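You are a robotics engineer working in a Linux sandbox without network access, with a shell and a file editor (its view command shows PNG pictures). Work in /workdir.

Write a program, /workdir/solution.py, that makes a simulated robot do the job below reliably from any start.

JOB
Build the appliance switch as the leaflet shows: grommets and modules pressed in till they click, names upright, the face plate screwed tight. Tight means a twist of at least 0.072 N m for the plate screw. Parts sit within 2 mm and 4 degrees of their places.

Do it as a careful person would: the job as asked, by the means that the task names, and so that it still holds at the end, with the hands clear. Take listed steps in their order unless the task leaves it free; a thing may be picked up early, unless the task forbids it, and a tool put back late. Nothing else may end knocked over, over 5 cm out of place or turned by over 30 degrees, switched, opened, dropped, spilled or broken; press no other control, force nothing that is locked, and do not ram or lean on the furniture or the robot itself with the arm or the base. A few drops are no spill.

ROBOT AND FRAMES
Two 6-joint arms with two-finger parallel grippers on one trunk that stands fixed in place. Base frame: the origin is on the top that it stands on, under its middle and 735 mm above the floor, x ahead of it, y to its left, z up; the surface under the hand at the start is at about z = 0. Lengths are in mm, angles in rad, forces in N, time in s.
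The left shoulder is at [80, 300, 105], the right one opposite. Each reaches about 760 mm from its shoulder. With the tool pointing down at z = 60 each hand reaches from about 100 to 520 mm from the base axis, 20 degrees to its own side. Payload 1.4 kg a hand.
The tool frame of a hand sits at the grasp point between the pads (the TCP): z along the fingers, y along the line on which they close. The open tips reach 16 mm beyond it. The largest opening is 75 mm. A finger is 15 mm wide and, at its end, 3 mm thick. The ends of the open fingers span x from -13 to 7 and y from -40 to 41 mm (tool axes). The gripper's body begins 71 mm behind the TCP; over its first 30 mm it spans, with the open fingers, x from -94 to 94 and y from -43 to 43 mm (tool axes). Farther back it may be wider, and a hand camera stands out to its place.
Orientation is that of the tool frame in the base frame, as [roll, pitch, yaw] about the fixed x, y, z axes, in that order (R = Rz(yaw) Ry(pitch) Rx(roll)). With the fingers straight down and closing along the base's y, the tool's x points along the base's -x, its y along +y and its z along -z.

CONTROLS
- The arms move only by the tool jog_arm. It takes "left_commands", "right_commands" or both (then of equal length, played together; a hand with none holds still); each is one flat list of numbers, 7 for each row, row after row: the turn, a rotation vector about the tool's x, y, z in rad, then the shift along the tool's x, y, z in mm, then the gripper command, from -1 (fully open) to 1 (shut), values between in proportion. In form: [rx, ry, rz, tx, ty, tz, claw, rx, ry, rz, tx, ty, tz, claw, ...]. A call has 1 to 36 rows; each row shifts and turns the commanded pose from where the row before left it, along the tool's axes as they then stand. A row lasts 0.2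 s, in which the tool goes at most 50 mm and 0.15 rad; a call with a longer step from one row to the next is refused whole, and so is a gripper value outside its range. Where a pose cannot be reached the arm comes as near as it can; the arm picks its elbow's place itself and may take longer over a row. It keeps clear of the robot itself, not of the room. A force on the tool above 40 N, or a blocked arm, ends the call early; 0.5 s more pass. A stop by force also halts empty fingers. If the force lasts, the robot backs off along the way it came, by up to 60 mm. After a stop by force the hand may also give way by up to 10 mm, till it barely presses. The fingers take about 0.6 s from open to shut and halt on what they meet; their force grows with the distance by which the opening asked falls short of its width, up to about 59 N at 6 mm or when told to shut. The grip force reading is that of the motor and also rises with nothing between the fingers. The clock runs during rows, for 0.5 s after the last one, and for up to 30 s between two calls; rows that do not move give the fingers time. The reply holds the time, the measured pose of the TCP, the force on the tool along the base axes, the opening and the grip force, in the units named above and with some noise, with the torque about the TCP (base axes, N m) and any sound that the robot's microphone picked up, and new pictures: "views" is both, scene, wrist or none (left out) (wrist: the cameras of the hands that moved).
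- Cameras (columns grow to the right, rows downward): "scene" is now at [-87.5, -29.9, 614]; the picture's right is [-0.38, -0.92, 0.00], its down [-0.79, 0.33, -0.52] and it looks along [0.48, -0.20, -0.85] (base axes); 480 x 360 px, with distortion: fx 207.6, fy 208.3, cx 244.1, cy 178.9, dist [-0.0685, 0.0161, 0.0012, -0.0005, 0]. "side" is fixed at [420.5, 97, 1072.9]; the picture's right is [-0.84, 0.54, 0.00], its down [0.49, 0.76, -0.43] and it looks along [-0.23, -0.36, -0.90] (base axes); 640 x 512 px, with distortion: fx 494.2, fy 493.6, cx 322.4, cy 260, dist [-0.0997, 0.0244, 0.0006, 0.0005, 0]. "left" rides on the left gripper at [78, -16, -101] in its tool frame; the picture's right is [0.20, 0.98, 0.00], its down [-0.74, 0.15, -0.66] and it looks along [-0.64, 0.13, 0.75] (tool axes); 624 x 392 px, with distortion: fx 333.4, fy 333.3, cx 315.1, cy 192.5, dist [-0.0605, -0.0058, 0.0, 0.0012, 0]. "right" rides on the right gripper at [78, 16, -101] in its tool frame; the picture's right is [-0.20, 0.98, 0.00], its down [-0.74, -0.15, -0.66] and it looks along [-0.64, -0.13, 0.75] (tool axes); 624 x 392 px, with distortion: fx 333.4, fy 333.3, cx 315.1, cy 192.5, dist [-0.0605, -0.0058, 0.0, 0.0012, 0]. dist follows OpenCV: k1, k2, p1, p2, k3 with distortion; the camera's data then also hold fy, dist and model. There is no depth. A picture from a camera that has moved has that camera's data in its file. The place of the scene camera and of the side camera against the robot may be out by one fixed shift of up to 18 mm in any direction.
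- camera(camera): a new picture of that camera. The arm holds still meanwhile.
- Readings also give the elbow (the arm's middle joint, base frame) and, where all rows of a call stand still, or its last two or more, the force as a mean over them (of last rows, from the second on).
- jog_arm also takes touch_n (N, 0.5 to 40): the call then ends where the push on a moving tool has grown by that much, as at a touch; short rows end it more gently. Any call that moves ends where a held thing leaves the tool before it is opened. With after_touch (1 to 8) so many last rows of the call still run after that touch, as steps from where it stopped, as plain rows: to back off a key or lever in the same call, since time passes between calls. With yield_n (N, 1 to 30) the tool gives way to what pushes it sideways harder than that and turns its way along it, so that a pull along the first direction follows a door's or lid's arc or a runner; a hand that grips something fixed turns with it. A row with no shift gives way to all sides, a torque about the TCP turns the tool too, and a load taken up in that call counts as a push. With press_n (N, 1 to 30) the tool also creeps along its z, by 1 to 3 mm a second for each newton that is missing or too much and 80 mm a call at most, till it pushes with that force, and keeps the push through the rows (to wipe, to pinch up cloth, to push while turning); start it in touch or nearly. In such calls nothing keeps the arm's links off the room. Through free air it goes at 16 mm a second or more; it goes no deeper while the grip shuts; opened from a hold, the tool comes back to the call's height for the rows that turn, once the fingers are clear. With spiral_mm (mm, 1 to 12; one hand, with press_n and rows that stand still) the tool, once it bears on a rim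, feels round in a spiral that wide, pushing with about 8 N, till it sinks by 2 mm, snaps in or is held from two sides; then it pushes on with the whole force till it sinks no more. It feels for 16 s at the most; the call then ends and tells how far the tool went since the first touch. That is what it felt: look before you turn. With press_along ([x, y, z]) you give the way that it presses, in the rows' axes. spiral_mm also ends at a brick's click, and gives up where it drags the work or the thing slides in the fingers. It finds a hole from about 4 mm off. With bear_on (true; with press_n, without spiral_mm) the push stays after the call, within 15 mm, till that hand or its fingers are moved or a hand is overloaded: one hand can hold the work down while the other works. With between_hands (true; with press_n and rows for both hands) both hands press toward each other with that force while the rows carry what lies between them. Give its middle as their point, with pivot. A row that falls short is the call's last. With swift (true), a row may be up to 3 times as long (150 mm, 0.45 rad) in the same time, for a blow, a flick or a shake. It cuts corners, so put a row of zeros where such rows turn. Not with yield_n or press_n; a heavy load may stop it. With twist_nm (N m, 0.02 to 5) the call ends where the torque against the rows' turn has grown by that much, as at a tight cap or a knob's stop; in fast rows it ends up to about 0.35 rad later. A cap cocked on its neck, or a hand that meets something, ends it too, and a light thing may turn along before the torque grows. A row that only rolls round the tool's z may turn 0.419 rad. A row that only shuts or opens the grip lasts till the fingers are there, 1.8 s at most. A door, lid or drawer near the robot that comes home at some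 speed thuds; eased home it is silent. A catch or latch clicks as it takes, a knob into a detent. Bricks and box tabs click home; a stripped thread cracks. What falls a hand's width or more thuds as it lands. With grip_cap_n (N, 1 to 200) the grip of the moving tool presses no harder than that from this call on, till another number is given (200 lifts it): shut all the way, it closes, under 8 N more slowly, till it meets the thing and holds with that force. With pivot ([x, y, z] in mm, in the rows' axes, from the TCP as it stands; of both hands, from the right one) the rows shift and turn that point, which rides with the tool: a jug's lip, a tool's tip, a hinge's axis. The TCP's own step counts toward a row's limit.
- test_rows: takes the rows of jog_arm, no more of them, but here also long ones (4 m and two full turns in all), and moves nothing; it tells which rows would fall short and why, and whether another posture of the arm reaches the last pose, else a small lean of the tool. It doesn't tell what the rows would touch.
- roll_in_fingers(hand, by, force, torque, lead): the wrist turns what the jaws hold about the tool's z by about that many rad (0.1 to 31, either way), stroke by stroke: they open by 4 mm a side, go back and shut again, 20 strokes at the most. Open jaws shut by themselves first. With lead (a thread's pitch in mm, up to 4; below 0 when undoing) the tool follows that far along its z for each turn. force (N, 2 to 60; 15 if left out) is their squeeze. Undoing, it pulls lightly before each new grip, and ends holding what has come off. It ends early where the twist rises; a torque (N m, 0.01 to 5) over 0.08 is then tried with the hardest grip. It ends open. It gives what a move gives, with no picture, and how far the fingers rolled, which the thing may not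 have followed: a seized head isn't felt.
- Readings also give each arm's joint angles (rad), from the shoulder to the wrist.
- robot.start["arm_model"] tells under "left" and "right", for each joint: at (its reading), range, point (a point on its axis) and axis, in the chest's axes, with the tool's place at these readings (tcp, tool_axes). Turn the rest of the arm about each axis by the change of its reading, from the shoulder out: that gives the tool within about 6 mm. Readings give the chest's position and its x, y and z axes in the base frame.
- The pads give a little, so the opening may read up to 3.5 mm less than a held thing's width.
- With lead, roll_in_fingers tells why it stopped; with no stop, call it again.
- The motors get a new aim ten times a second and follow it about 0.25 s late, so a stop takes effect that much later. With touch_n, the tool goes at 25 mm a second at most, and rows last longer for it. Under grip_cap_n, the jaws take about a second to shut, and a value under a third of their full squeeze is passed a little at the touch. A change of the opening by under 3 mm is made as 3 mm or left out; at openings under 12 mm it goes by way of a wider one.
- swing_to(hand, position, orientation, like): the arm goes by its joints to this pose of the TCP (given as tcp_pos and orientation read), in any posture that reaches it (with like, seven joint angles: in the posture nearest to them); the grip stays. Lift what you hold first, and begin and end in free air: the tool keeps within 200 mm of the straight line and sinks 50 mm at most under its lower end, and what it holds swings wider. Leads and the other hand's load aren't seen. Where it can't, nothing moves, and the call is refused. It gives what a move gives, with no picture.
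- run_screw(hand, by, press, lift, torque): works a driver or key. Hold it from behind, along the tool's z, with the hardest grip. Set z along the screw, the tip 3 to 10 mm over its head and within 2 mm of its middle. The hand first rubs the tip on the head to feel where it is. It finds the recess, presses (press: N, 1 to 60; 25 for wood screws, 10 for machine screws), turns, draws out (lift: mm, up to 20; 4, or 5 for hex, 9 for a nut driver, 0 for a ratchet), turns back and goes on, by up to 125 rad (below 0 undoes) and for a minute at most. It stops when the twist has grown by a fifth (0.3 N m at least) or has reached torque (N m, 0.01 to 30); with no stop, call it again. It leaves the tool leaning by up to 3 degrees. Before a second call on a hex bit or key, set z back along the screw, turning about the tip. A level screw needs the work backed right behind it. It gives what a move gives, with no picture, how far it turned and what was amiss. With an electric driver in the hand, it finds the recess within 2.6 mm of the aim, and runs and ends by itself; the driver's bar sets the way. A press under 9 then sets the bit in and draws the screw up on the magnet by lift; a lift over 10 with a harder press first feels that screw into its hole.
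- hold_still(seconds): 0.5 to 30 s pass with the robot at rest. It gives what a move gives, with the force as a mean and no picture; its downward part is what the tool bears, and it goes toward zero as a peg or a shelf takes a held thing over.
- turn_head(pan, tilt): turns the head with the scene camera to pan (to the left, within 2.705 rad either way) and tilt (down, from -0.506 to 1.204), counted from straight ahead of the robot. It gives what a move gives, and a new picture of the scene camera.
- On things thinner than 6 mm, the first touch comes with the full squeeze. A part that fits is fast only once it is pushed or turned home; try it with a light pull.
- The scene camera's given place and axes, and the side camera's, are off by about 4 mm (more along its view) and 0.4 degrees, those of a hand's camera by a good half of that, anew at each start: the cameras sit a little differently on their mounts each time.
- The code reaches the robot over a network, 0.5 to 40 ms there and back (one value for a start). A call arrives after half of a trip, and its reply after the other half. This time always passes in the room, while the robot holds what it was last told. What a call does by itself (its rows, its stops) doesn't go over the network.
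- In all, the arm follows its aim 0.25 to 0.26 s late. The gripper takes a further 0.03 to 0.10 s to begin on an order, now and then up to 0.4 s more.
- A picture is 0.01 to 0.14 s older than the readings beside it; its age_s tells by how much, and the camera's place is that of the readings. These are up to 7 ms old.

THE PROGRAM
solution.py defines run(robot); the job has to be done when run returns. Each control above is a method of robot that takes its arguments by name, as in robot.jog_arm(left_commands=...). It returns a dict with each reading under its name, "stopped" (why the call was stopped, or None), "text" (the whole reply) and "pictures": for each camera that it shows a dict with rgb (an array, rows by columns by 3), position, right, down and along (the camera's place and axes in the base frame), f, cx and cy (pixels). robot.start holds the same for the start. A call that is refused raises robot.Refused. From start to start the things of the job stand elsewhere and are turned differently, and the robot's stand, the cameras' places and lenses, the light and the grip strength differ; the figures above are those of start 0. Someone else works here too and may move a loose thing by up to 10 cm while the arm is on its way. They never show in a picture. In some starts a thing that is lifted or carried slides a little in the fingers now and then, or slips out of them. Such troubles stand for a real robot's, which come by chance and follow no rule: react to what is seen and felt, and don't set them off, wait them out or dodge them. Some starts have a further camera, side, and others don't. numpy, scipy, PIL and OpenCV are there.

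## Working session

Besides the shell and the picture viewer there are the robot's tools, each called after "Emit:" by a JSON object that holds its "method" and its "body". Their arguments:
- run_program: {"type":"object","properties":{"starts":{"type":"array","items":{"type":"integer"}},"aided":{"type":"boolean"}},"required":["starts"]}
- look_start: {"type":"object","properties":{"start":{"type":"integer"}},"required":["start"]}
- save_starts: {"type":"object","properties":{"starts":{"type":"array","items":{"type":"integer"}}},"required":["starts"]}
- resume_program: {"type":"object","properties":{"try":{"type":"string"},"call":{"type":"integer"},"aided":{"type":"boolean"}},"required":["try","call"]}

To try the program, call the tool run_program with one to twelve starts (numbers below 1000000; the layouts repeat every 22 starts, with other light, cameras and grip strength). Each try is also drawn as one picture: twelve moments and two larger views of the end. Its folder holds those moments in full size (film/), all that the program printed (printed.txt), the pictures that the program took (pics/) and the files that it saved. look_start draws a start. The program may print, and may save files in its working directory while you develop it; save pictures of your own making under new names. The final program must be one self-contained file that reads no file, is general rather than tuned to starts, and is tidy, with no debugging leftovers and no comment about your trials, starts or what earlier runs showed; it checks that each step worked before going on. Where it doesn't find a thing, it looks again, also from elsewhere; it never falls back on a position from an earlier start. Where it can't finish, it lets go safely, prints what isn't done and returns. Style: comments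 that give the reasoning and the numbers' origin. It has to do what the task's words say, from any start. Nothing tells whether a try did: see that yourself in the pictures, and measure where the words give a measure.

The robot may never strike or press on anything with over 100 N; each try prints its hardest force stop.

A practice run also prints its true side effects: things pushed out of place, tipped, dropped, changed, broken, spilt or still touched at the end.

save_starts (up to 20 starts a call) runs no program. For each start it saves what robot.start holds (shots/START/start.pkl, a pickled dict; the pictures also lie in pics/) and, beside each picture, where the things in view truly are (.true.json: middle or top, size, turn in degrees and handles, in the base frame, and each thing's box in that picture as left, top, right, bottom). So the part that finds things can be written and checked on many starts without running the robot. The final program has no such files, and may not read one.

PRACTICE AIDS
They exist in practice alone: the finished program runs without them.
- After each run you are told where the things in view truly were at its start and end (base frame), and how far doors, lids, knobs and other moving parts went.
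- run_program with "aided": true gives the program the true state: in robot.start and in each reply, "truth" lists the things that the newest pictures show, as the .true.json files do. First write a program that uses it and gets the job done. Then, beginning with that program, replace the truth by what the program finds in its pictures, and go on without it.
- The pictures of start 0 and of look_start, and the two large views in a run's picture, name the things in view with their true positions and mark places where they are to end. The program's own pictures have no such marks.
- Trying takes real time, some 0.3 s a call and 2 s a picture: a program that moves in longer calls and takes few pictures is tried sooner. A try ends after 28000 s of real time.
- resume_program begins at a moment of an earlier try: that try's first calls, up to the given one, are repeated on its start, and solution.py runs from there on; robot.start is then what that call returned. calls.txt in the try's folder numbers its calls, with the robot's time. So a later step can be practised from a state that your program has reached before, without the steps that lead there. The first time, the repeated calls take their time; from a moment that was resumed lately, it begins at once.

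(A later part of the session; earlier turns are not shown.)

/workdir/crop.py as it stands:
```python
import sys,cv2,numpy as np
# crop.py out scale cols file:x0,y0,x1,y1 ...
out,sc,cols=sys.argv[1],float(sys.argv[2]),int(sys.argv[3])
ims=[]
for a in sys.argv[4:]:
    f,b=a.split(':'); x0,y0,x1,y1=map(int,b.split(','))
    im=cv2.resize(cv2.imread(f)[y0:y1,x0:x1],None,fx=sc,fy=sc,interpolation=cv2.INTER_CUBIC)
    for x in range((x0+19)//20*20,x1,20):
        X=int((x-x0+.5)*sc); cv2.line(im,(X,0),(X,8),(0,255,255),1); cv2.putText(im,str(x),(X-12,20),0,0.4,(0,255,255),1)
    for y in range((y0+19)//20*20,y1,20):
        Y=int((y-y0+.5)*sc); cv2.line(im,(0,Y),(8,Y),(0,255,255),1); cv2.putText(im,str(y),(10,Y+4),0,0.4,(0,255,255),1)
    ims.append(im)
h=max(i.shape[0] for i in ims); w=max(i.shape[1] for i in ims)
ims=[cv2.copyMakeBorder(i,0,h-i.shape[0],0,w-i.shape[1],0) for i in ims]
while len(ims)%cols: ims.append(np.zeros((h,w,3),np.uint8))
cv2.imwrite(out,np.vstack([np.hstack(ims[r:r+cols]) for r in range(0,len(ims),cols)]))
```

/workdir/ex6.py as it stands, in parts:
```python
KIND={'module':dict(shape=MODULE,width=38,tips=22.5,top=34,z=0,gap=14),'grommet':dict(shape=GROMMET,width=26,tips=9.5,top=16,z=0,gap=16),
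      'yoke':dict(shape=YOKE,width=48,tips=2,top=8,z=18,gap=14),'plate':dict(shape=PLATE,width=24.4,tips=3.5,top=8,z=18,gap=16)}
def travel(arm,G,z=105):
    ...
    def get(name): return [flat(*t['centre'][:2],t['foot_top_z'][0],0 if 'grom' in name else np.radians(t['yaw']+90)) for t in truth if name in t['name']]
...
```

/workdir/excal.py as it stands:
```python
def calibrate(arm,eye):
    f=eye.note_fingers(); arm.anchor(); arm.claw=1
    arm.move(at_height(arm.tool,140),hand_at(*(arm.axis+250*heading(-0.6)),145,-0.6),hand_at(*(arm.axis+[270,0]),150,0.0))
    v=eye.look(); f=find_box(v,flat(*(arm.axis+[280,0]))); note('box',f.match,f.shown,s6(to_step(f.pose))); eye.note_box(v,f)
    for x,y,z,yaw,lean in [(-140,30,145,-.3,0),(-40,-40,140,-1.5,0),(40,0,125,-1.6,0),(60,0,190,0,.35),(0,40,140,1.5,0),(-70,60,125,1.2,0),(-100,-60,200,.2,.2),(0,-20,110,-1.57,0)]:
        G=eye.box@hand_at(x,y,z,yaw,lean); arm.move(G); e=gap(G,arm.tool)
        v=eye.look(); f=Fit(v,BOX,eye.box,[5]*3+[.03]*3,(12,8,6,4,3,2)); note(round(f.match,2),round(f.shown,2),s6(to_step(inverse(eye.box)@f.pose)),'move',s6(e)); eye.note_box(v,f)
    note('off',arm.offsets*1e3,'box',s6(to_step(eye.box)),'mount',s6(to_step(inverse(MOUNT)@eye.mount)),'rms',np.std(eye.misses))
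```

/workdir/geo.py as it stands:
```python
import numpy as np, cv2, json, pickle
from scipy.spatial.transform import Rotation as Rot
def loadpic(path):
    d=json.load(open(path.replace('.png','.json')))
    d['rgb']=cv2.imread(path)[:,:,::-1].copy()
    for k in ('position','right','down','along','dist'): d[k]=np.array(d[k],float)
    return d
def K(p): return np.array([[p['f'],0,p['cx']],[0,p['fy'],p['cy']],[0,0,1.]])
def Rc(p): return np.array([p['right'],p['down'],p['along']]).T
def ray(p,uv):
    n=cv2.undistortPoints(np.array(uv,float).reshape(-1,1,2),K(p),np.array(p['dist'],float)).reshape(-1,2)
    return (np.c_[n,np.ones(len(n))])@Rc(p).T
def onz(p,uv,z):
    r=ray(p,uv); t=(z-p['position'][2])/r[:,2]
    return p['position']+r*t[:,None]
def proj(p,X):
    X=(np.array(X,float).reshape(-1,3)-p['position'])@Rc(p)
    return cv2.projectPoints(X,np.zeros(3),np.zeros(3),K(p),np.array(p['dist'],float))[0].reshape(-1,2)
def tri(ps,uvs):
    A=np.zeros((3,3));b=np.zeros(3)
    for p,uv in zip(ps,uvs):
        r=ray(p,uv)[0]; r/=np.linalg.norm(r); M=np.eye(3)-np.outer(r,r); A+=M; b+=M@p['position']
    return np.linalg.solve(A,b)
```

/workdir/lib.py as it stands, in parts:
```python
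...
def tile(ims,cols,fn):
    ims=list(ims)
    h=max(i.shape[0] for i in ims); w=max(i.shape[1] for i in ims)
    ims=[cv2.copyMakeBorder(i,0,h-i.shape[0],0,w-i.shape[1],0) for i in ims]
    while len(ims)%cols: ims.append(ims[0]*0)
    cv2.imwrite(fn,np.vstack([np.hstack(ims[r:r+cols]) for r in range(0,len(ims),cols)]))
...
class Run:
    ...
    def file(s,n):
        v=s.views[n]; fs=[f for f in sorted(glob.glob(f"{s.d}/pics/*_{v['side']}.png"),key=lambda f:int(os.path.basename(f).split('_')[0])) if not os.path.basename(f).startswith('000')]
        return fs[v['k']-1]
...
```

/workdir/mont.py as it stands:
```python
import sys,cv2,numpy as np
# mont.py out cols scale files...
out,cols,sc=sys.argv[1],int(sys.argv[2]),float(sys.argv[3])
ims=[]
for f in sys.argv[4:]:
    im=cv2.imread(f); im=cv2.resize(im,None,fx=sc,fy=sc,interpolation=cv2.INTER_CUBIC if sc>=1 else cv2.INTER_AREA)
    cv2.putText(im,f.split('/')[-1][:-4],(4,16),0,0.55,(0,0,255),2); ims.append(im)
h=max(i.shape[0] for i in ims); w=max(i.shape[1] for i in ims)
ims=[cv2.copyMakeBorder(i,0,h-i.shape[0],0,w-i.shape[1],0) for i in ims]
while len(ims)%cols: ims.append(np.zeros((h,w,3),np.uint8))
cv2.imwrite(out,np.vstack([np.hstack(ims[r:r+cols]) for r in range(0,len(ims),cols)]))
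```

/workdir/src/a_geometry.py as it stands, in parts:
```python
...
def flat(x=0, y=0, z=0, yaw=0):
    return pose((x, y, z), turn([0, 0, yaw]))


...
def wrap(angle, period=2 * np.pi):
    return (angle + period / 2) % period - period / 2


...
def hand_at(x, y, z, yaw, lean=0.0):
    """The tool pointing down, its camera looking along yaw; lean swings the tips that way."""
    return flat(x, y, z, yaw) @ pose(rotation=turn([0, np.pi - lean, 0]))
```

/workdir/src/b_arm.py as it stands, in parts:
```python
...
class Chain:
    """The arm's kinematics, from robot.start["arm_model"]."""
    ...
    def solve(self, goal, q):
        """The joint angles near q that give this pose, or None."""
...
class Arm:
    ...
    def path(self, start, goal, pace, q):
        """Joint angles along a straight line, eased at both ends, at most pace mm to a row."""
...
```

View /workdir/v/a.png

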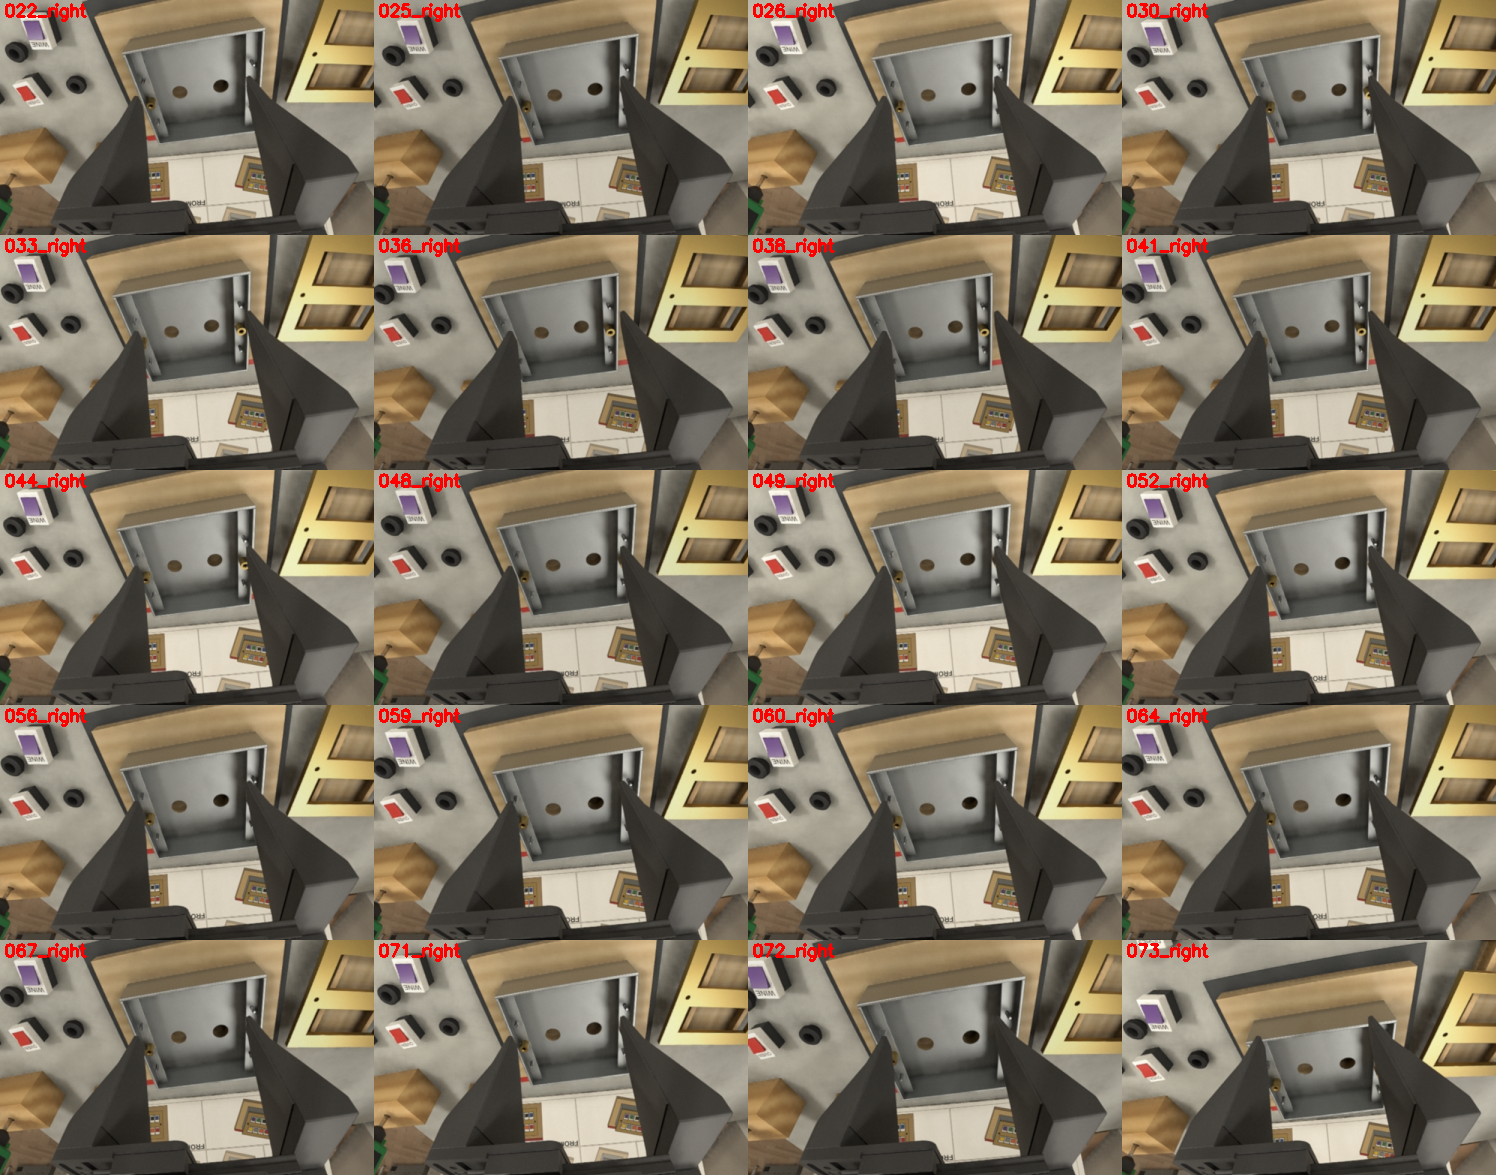

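```bash
cd /workdir && python3 mont.py v/a.png 3 0.7 $(ls runs/004_start0/pics/*_right.png | tail -9)
```

```text
(no output)
```

View /workdir/v/a.png

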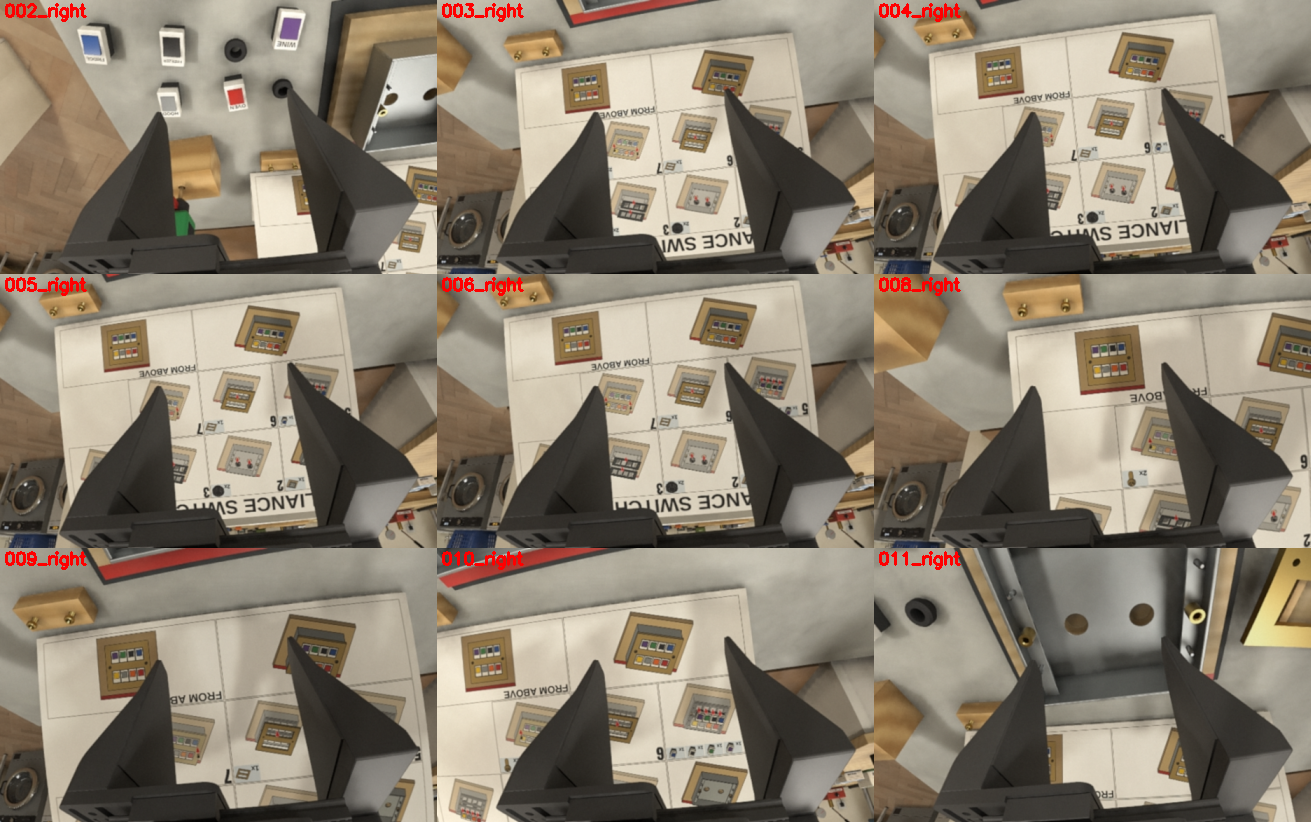

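```bash
cd /workdir && python3 - <<'E'
import cv2,numpy as np
a=cv2.imread('runs/004_start0/pics/008_right.png')[::-1,::-1]; b=cv2.imread('runs/004_start0/pics/009_right.png')[::-1,::-1]
a=cv2.resize(a[60:392,100:460],None,fx=2.5,fy=2.5,interpolation=cv2.INTER_CUBIC); b=cv2.resize(b[60:392,280:620],None,fx=2.5,fy=2.5,interpolation=cv2.INTER_CUBIC)
cv2.imwrite('v/a.png',np.hstack([a,b]))
E
python3 crop.py v/b.png 8 2 runs/005_start0/pics/100_right.png:250,85,410,185 runs/005_start0/pics/101_right.png:410,40,540,150
```

```text
(no output)
```

View /workdir/v/a.png

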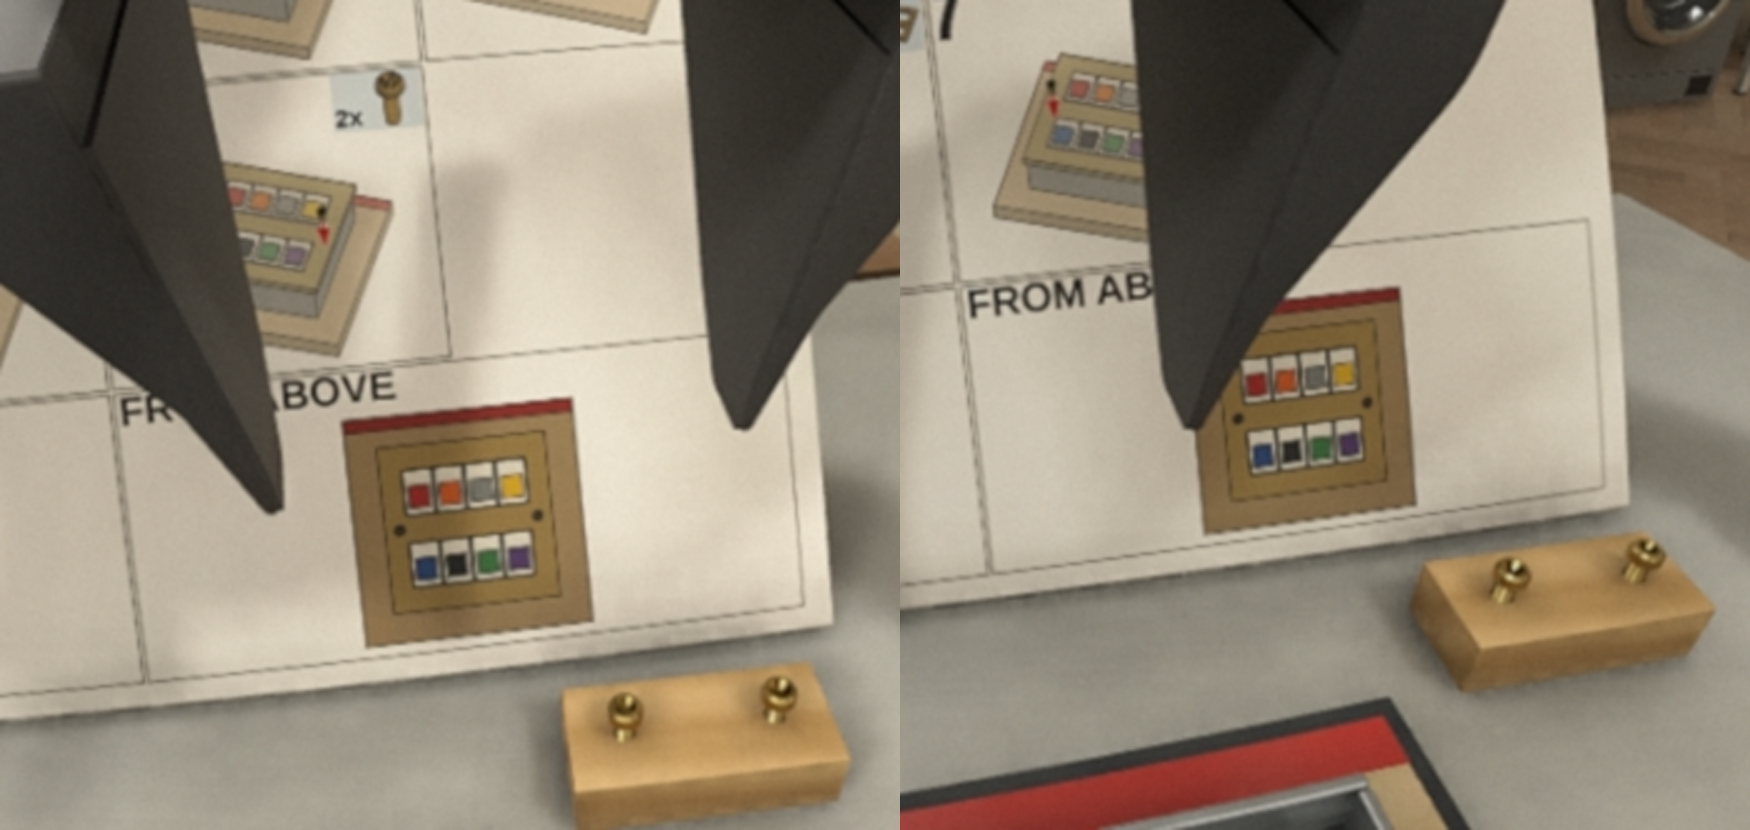

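View /workdir/v/b.png

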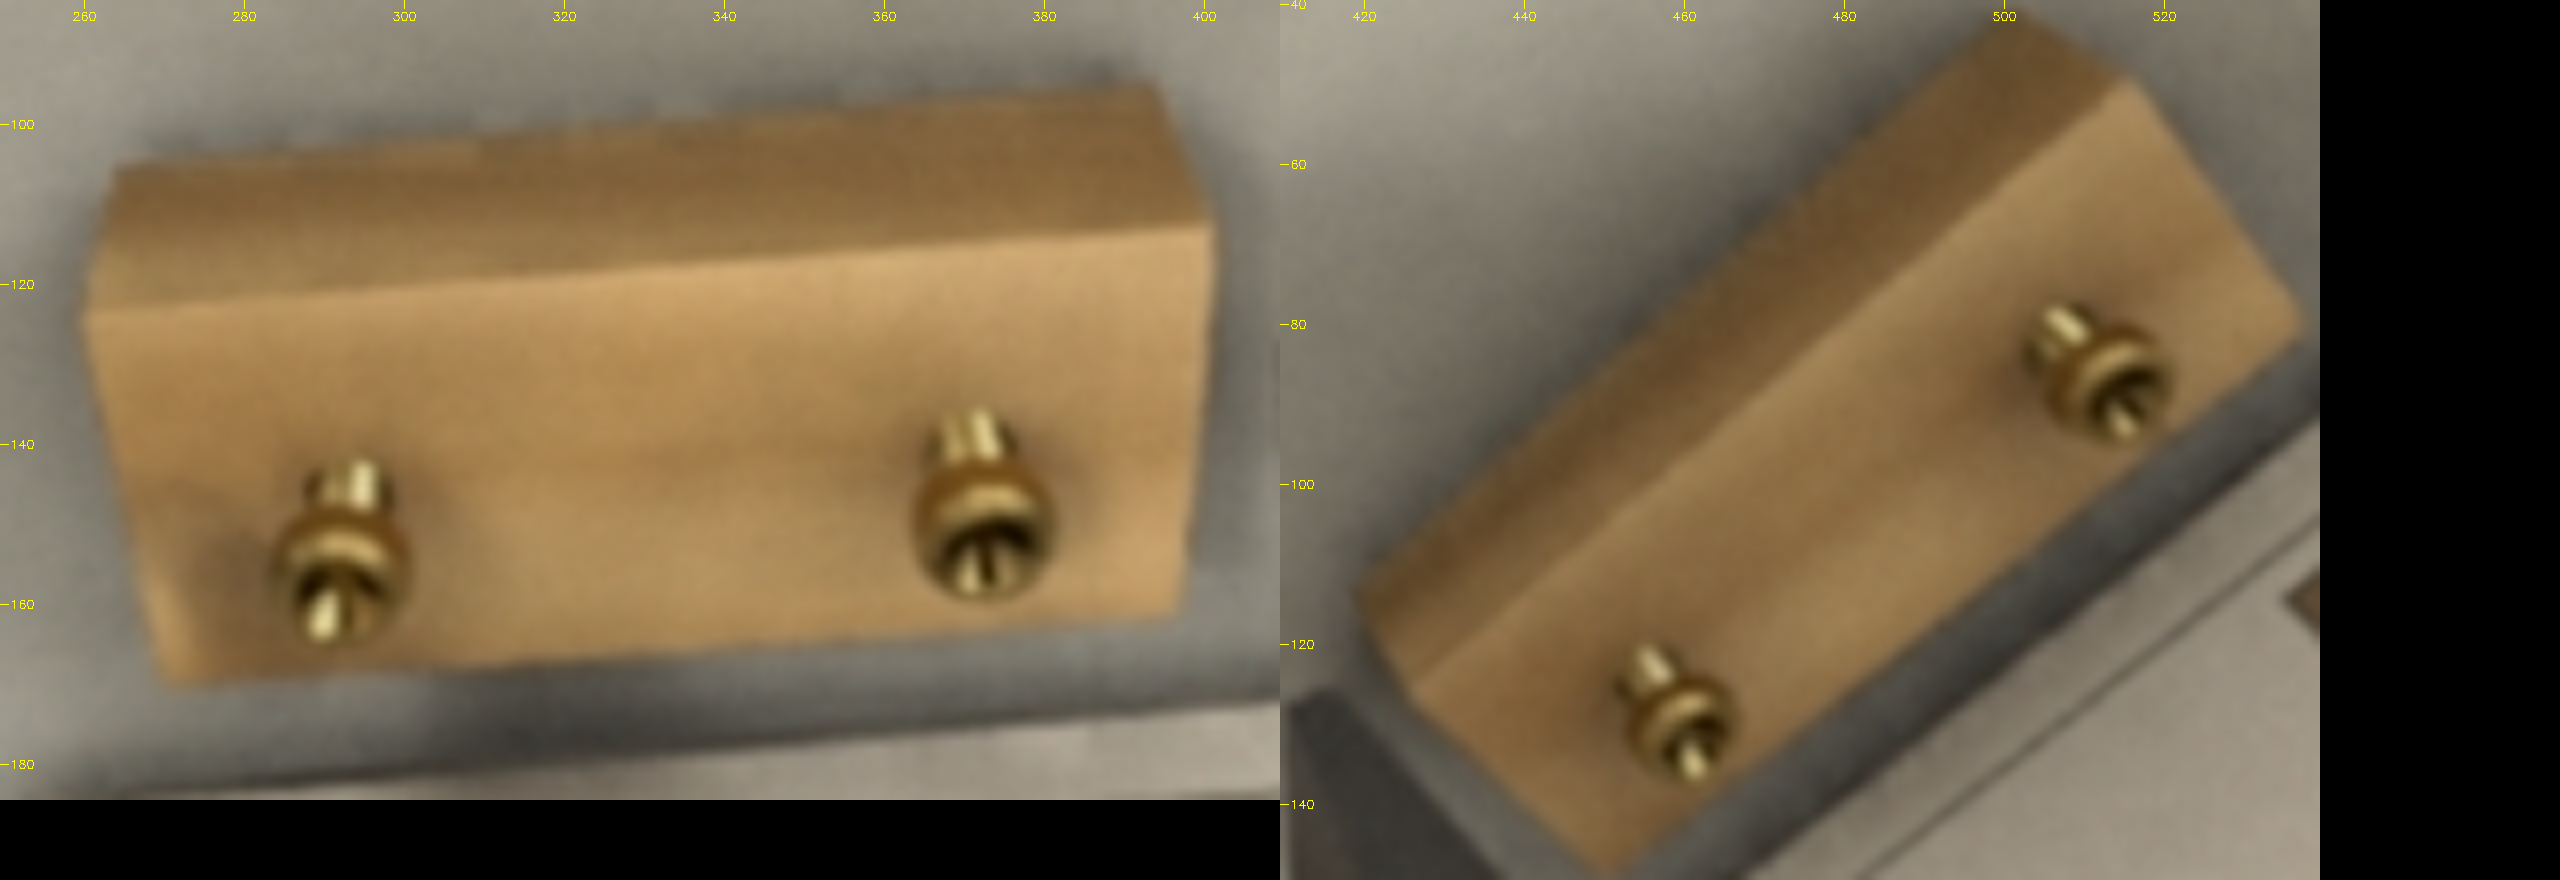

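```bash
cd /workdir && python3 - <<'E'
from lib import *
import json
seen={}
for s in list(range(22)):
    th={}
    for f in glob.glob(f'shots/{s}/pics/*.true.json'):
        for t in json.load(open(f))['things']: th[(t['name'],tuple(t['centre']))]=t
    for k,t in th.items():
        if any(w in k[0] for w in('driver','screw','stand','block','bar')) and t['centre'][1]<-300: print(s,{a:b for a,b in t.items() if a!='box'})
r=Run('005') if os.path.exists('runs/005_start0/log.pkl') else None
E
grep -i -E "driver|screw" runs/005_start0/printed.txt | head -10 | cut -c1-600; ls runs/005_start0
```

```text
8 {'name': 'plate screw', 'centre': [475.0, -546.0, 21.0], 'size': [9.0, 9.0, 20.0], 'yaw': -72.0, 'tilt': 0, 'foot_top_z': [11.0, 31.0]}
9 {'name': 'plate screw', 'centre': [453.0, -461.0, 21.0], 'size': [9.0, 9.0, 20.0], 'yaw': -86.0, 'tilt': 0, 'foot_top_z': [11.0, 31.0]}
9 {'name': 'plate screw', 'centre': [456.0, -501.0, 21.0], 'size': [9.0, 9.0, 20.0], 'yaw': -86.0, 'tilt': 0, 'foot_top_z': [11.0, 31.0]}
17 {'name': 'plate screw', 'centre': [500.0, -505.0, 21.0], 'size': [9.0, 9.0, 20.0], 'yaw': -109.0, 'tilt': 0, 'foot_top_z': [11.0, 31.0]}
18 {'name': 'plate screw', 'centre': [458.0, -495.0, 21.0], 'size': [9.0, 9.0, 20.0], 'yaw': -96.0, 'tilt': 0, 'foot_top_z': [11.0, 31.0]}
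driver cmd [ 340. -540.  200.] err [0.2 1.1 0.2] [ 0.3  0.6 -0. ] dq [  5.   9. -16.  18.   5.   1.] None [4.7, -3.3, 3.5] []
driver cmd [ 350. -560.  140.] err [ 1.8 -0.8 -0.6] [ 0.4  0.7 -0.5] dq [  5.  16. -20.  19.  11.   5.] None [3.4, -2.0, 3.5] []
driver cmd [ 340. -600.  180.] err [1.4 1.3 3.9] [-0.5 -0.3 -0.7] dq [ 10. -12.   3.  -8.  16.  15.] None [-1.8, 6.5, -5.1] []
driver cmd [ 390. -510.  180.] err [-0.1 -0.3  1. ] [-0.2 -0.7  0.3] dq [ -4. -11.  13. -17.  -6.  -5.] None [-0.3, -1.7, 0.0] []
calls.txt
film
film.png
log.pkl
pics
printed.txt
solution.pyTraceback (most recent call last):
  File "<stdin>", line 10, in <module>
  File "/workdir/lib.py", line 27, in __init__
    s.d=d if '/' in d else sorted(glob.glob(f'/workdir/runs/{d}*'))[-1]; s.__dict__.update(pickle.load(open(s.d+'/log.pkl','rb')))
                                                                         ~~~~~~~~~~~~~~~~~^^^^^^^^^^^^^^^^^^^^^^^^^^^^^^^^^^^^^^^^
ValueError: dictionary update sequence element #0 has length 28; 2 is required
```

```bash
cd /workdir && python3 - <<'E'
import pickle,glob
for d in ['runs/005_start0']+sorted(glob.glob('runs/007*')):
    L=pickle.load(open(d+'/log.pkl','rb'))
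    if isinstance(L,dict): L=L.get('log',L)
    seen={}
    for e in L:
        rep=e if isinstance(e,dict) else e[-1]
        t=rep.get('truth') if isinstance(rep,dict) else None
        if t:
            for x in (t['things'] if isinstance(t,dict) else t):
                if any(w in x['name'] for w in('driver','screw','stand','block','bar','leaf','box')) and x['centre'][1]<-200: seen[(x['name'],tuple(x['centre']))]={a:b for a,b in x.items() if a!='box'}
    print(d); [print('  ',v) for v in seen.values()]
E
python3 crop.py v/b.png 4 3 runs/005_start0/pics/104_right.png:240,0,410,260 runs/005_start0/pics/105_right.png:240,0,440,330 runs/005_start0/pics/106_right.png:230,0,420,260
```

```text
runs/005_start0
   {'name': 'switch back box', 'centre': [355.0, -295.0, 31.0], 'size': [200.0, 200.0, 58.0], 'yaw': -90.0, 'tilt': 0, 'foot_top_z': [2.0, 60.0]}
   {'name': 'plate screw', 'centre': [481.0, -446.0, 21.0], 'size': [9.0, 9.0, 20.0], 'yaw': -94.0, 'tilt': 0, 'foot_top_z': [11.0, 31.0]}
   {'name': 'plate screw', 'centre': [478.0, -485.0, 21.0], 'size': [9.0, 9.0, 20.0], 'yaw': -94.0, 'tilt': 0, 'foot_top_z': [11.0, 31.0]}
   {'name': 'screw block', 'centre': [479.0, -465.0, 10.0], 'size': [70.0, 30.0, 20.0], 'yaw': -94.0, 'tilt': 0, 'foot_top_z': [0.0, 20.0]}
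   {'name': 'electric cross screwdriver', 'centre': [441.0, -627.0, 159.0], 'size': [42.0, 42.0, 134.0], 'yaw': -53.0, 'tilt': 2, 'foot_top_z': [91.0, 227.0]}
   {'name': 'way bar (green end pushed in: it drives in; red: o', 'centre': [438.0, -629.0, 108.0], 'moves': 'slides', 'axis': [-0.8, -0.59, -0.03], 'now': 5.0, 'shut_open': [-5.0, 5.0]}
runs/007_start1
   {'name': 'plate screw', 'centre': [452.0, -483.0, 21.0], 'size': [9.0, 9.0, 20.0], 'yaw': -94.0, 'tilt': 0, 'foot_top_z': [11.0, 31.0]}
   {'name': 'plate screw', 'centre': [449.0, -523.0, 21.0], 'size': [9.0, 9.0, 20.0], 'yaw': -94.0, 'tilt': 0, 'foot_top_z': [11.0, 31.0]}
runs/007_start2
   {'name': 'plate screw', 'centre': [488.0, -492.0, 21.0], 'size': [9.0, 9.0, 20.0], 'yaw': -83.0, 'tilt': 0, 'foot_top_z': [11.0, 31.0]}
   {'name': 'plate screw', 'centre': [483.0, -452.0, 21.0], 'size': [9.0, 9.0, 20.0], 'yaw': -83.0, 'tilt': 0, 'foot_top_z': [11.0, 31.0]}
runs/007_start3
   {'name': 'plate screw', 'centre': [451.0, -476.0, 21.0], 'size': [9.0, 9.0, 20.0], 'yaw': -98.0, 'tilt': 0, 'foot_top_z': [11.0, 31.0]}
   {'name': 'plate screw', 'centre': [445.0, -516.0, 21.0], 'size': [9.0, 9.0, 20.0], 'yaw': -98.0, 'tilt': 0, 'foot_top_z': [11.0, 31.0]}
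runs/007_start4
   {'name': 'plate screw', 'centre': [458.0, -457.0, 21.0], 'size': [9.0, 9.0, 20.0], 'yaw': -79.0, 'tilt': 0, 'foot_top_z': [11.0, 31.0]}
   {'name': 'plate screw', 'centre': [466.0, -496.0, 21.0], 'size': [9.0, 9.0, 20.0], 'yaw': -79.0, 'tilt': 0, 'foot_top_z': [11.0, 31.0]}
```

View /workdir/v/b.png

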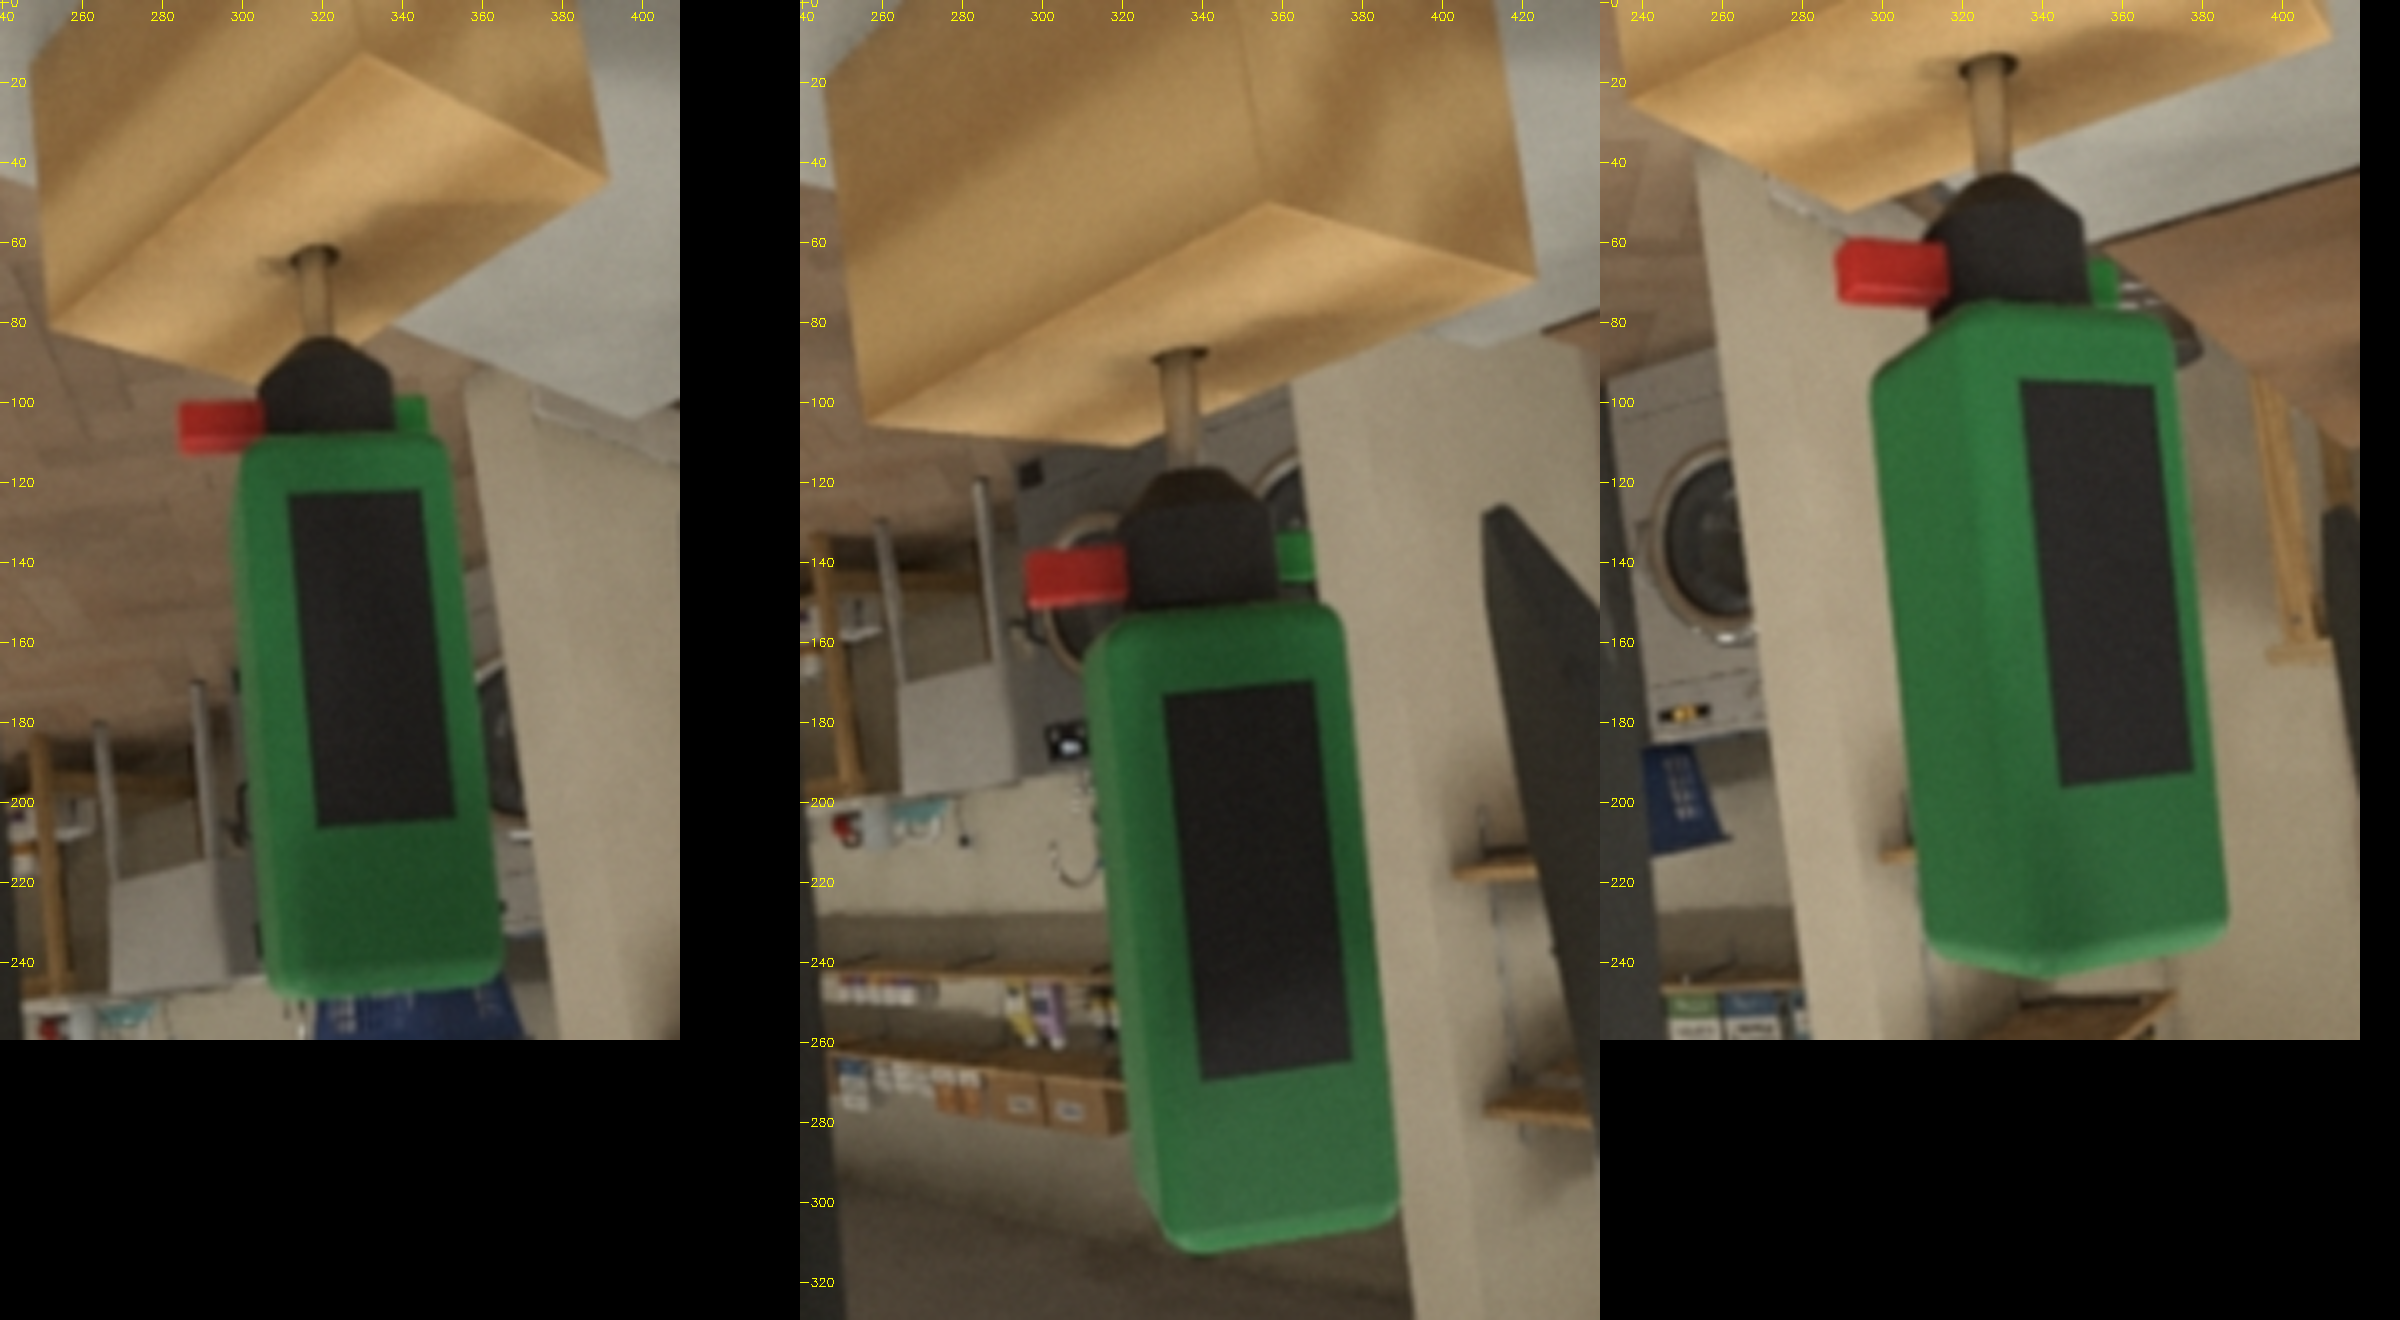

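```bash
cd /workdir && python3 - <<'E'
from lib import *
st=pickle.load(open('shots/0/start.pkl','rb')); c=Chain(st,'right')
print(np.degrees(c.limits)); print(c.points); print(c.axes); print(c.rest)
rng=np.random.default_rng(0)
def ik(G):
    out=[]
    b=np.arctan2(*(G[:2,3]-c.points[0,:2])[::-1])
    for k in range(12):
        q=c.solve(G,np.r_[b,c.rest[1:3],rng.uniform(-1.2,1.4),rng.uniform(.2,2.9),rng.uniform(-2,2)])
        if q is None: continue
        q=wrap(q-c.limits.mean(1))+c.limits.mean(1)
        m=np.minimum(q-c.limits[:,0],c.limits[:,1]-q).min(); out.append((m,q))
    return max(out,key=lambda o:o[0]) if out else (-9,None)
D=np.array([441,-627.]); yaw=np.radians(-53)
for name,P,yw in (('driver',(441,-627,170),[-53,37,-143]),):
  for y in yw:
    for p in (30,45,60,75,90):
        for top in (0,1):
            G=hand_at(*P,np.radians(y),np.radians(p))@flat(yaw=np.pi*top)
            m,q=ik(G); print(name,y,p,'top' if top else 'under',round(np.degrees(m)),None if q is None else np.degrees(q).round())
E
```

```text
[[-148.  173.]
 [ -88.  118.]
 [   2.  175.]
 [ -88.   88.]
 [   2.  178.]
 [-118.  118.]]
[[  60.  -300.    64. ]
 [  69.4 -317.7  104.9]
 [ 115.5 -404.6  349.9]
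 [ 233.5 -627.4  357.5]
 [ 252.3 -662.9  283.9]
 [ 234.  -628.4  248.2]]
[[ 0.    0.    1.  ]
 [ 0.88  0.47  0.  ]
 [ 0.88  0.47  0.  ]
 [ 0.88  0.47  0.  ]
 [-0.47  0.88 -0.01]
 [ 0.   -0.01 -1.  ]]
[-1.08  0.38  1.4   1.35  1.57 -1.08]
driver -53 30 under 20 [-39.  39.  44.  68.  97.  12.]
driver -53 30 top -48 [ -37.   17.   87.   47.   98. -166.]
driver -53 45 under 51 [-38.  21.  78.  37. 100.  11.]
driver -53 45 top -49 [ -36.    9.  108.   20.  102. -167.]
driver -53 60 under 74 [-37.  11. 101.   9. 104.   8.]
driver -53 60 top -53 [ -35.    7.  123.   -9.  106. -171.]
driver -53 75 under 57 [-36.   7. 118. -19. 107.   5.]
driver -53 75 top -57 [ -34.   13.  134.  -41.  108. -175.]
driver -53 90 under 37 [-35.  10. 131. -51. 108.   0.]
driver -53 90 top -62 [ -35.   26.  136.  -73.  108. -180.]
driver 37 30 under -516 None
driver 37 30 top -62 [ -55.   56.   55. -111.  -60.  -92.]
driver 37 45 under -516 None
driver 37 45 top -47 [ -58.   57.   61. -114.  -45.  -97.]
driver 37 60 under -516 None
driver 37 60 top -516 None
driver 37 75 under -18 [ -58.   53.   69. -104.  -16.   72.]
driver 37 75 top -22 [ -61.   60.   76. -110.  -17. -117.]
driver 37 90 under -9 [-60.  39.  87. -36.  -7.  -0.]
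driver 37 90 top -62 [ -60.   49.   92.  -51.   -7. -180.]
driver -143 30 under -516 None
driver -143 30 top -516 None
driver -143 45 under -51 [-31.  61.  40. -80. 229. -61.]
driver -143 45 top -516 None
driver -143 60 under -40 [-28.  59.  47. -70. 218. -47.]
driver -143 60 top -516 None
driver -143 75 under -33 [-25.  56.  55. -51. 211. -26.]
driver -143 75 top -38 [-23.  65.  57. -61. 213. 156.]
driver -143 90 under -31 [-24.  56.  57. -23. 209.   0.]
driver -143 90 top -62 [ -24.   63.   64.  -37.  209. -180.]
```

```bash
cd /workdir && python3 - <<'E'
from lib import *
r=Run('012')
tile([cv2.imread(r.file(n)) for n in (25,26,27,32,34,31)],3,'v/a.png')
E
```

```text
(no output)
```

View /workdir/v/a.png

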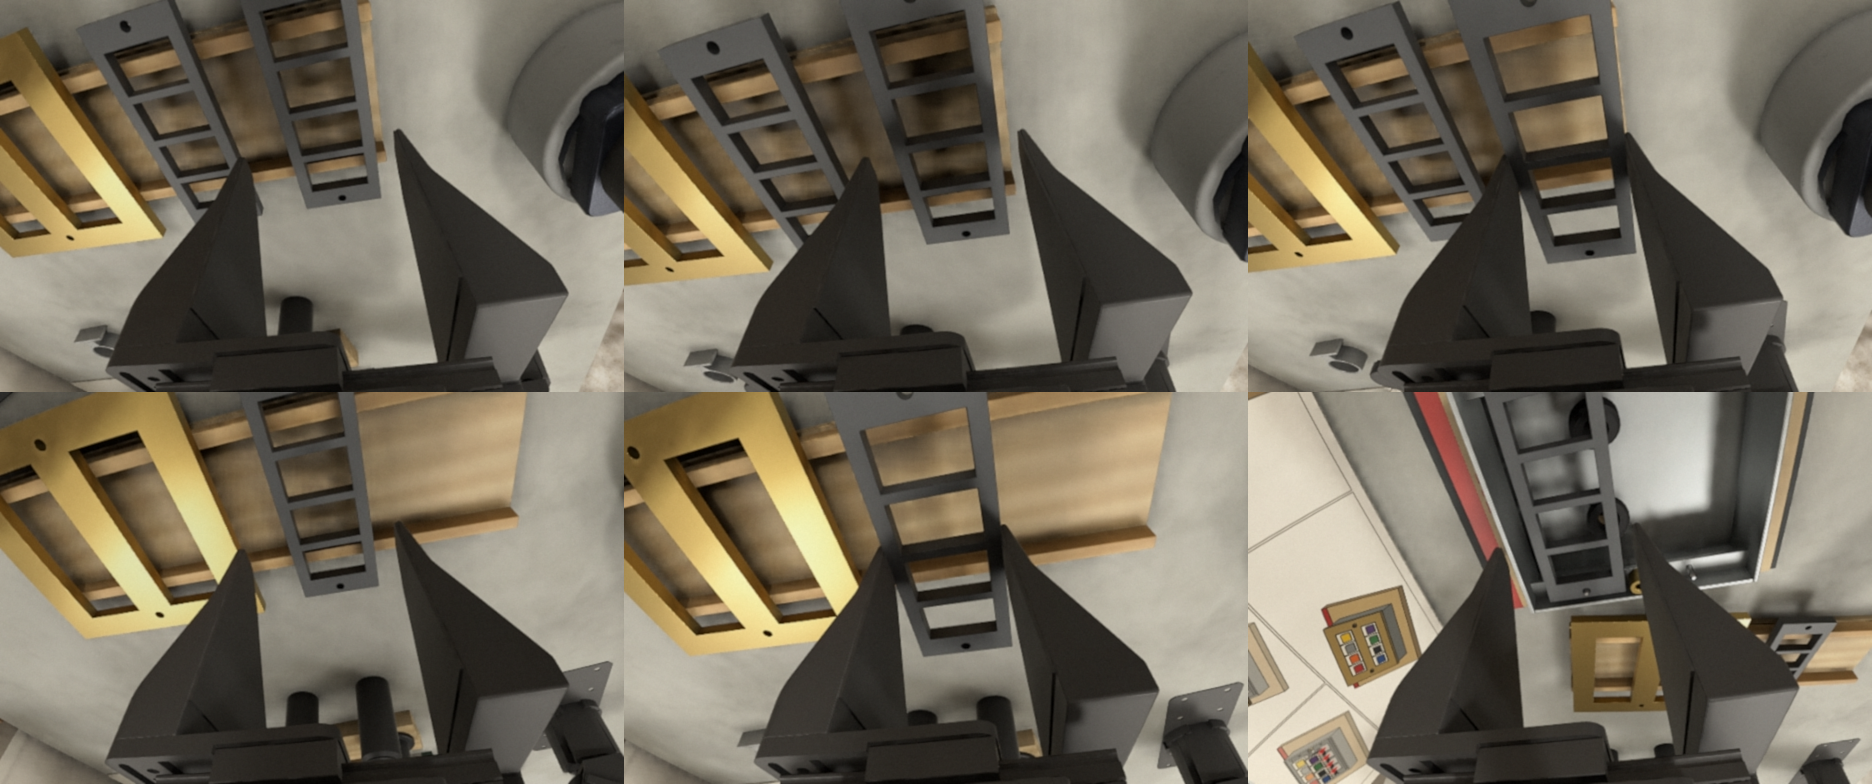

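```bash
cd /workdir && sed -i "s/'yoke':dict(shape=YOKE,width=48,tips=2,/'yoke':dict(shape=YOKE,width=48,tips=-3.5,/" ex6.py && cat src/*.py excal.py ex6.py dev.py > solution.py
```

```text
(no output)
```

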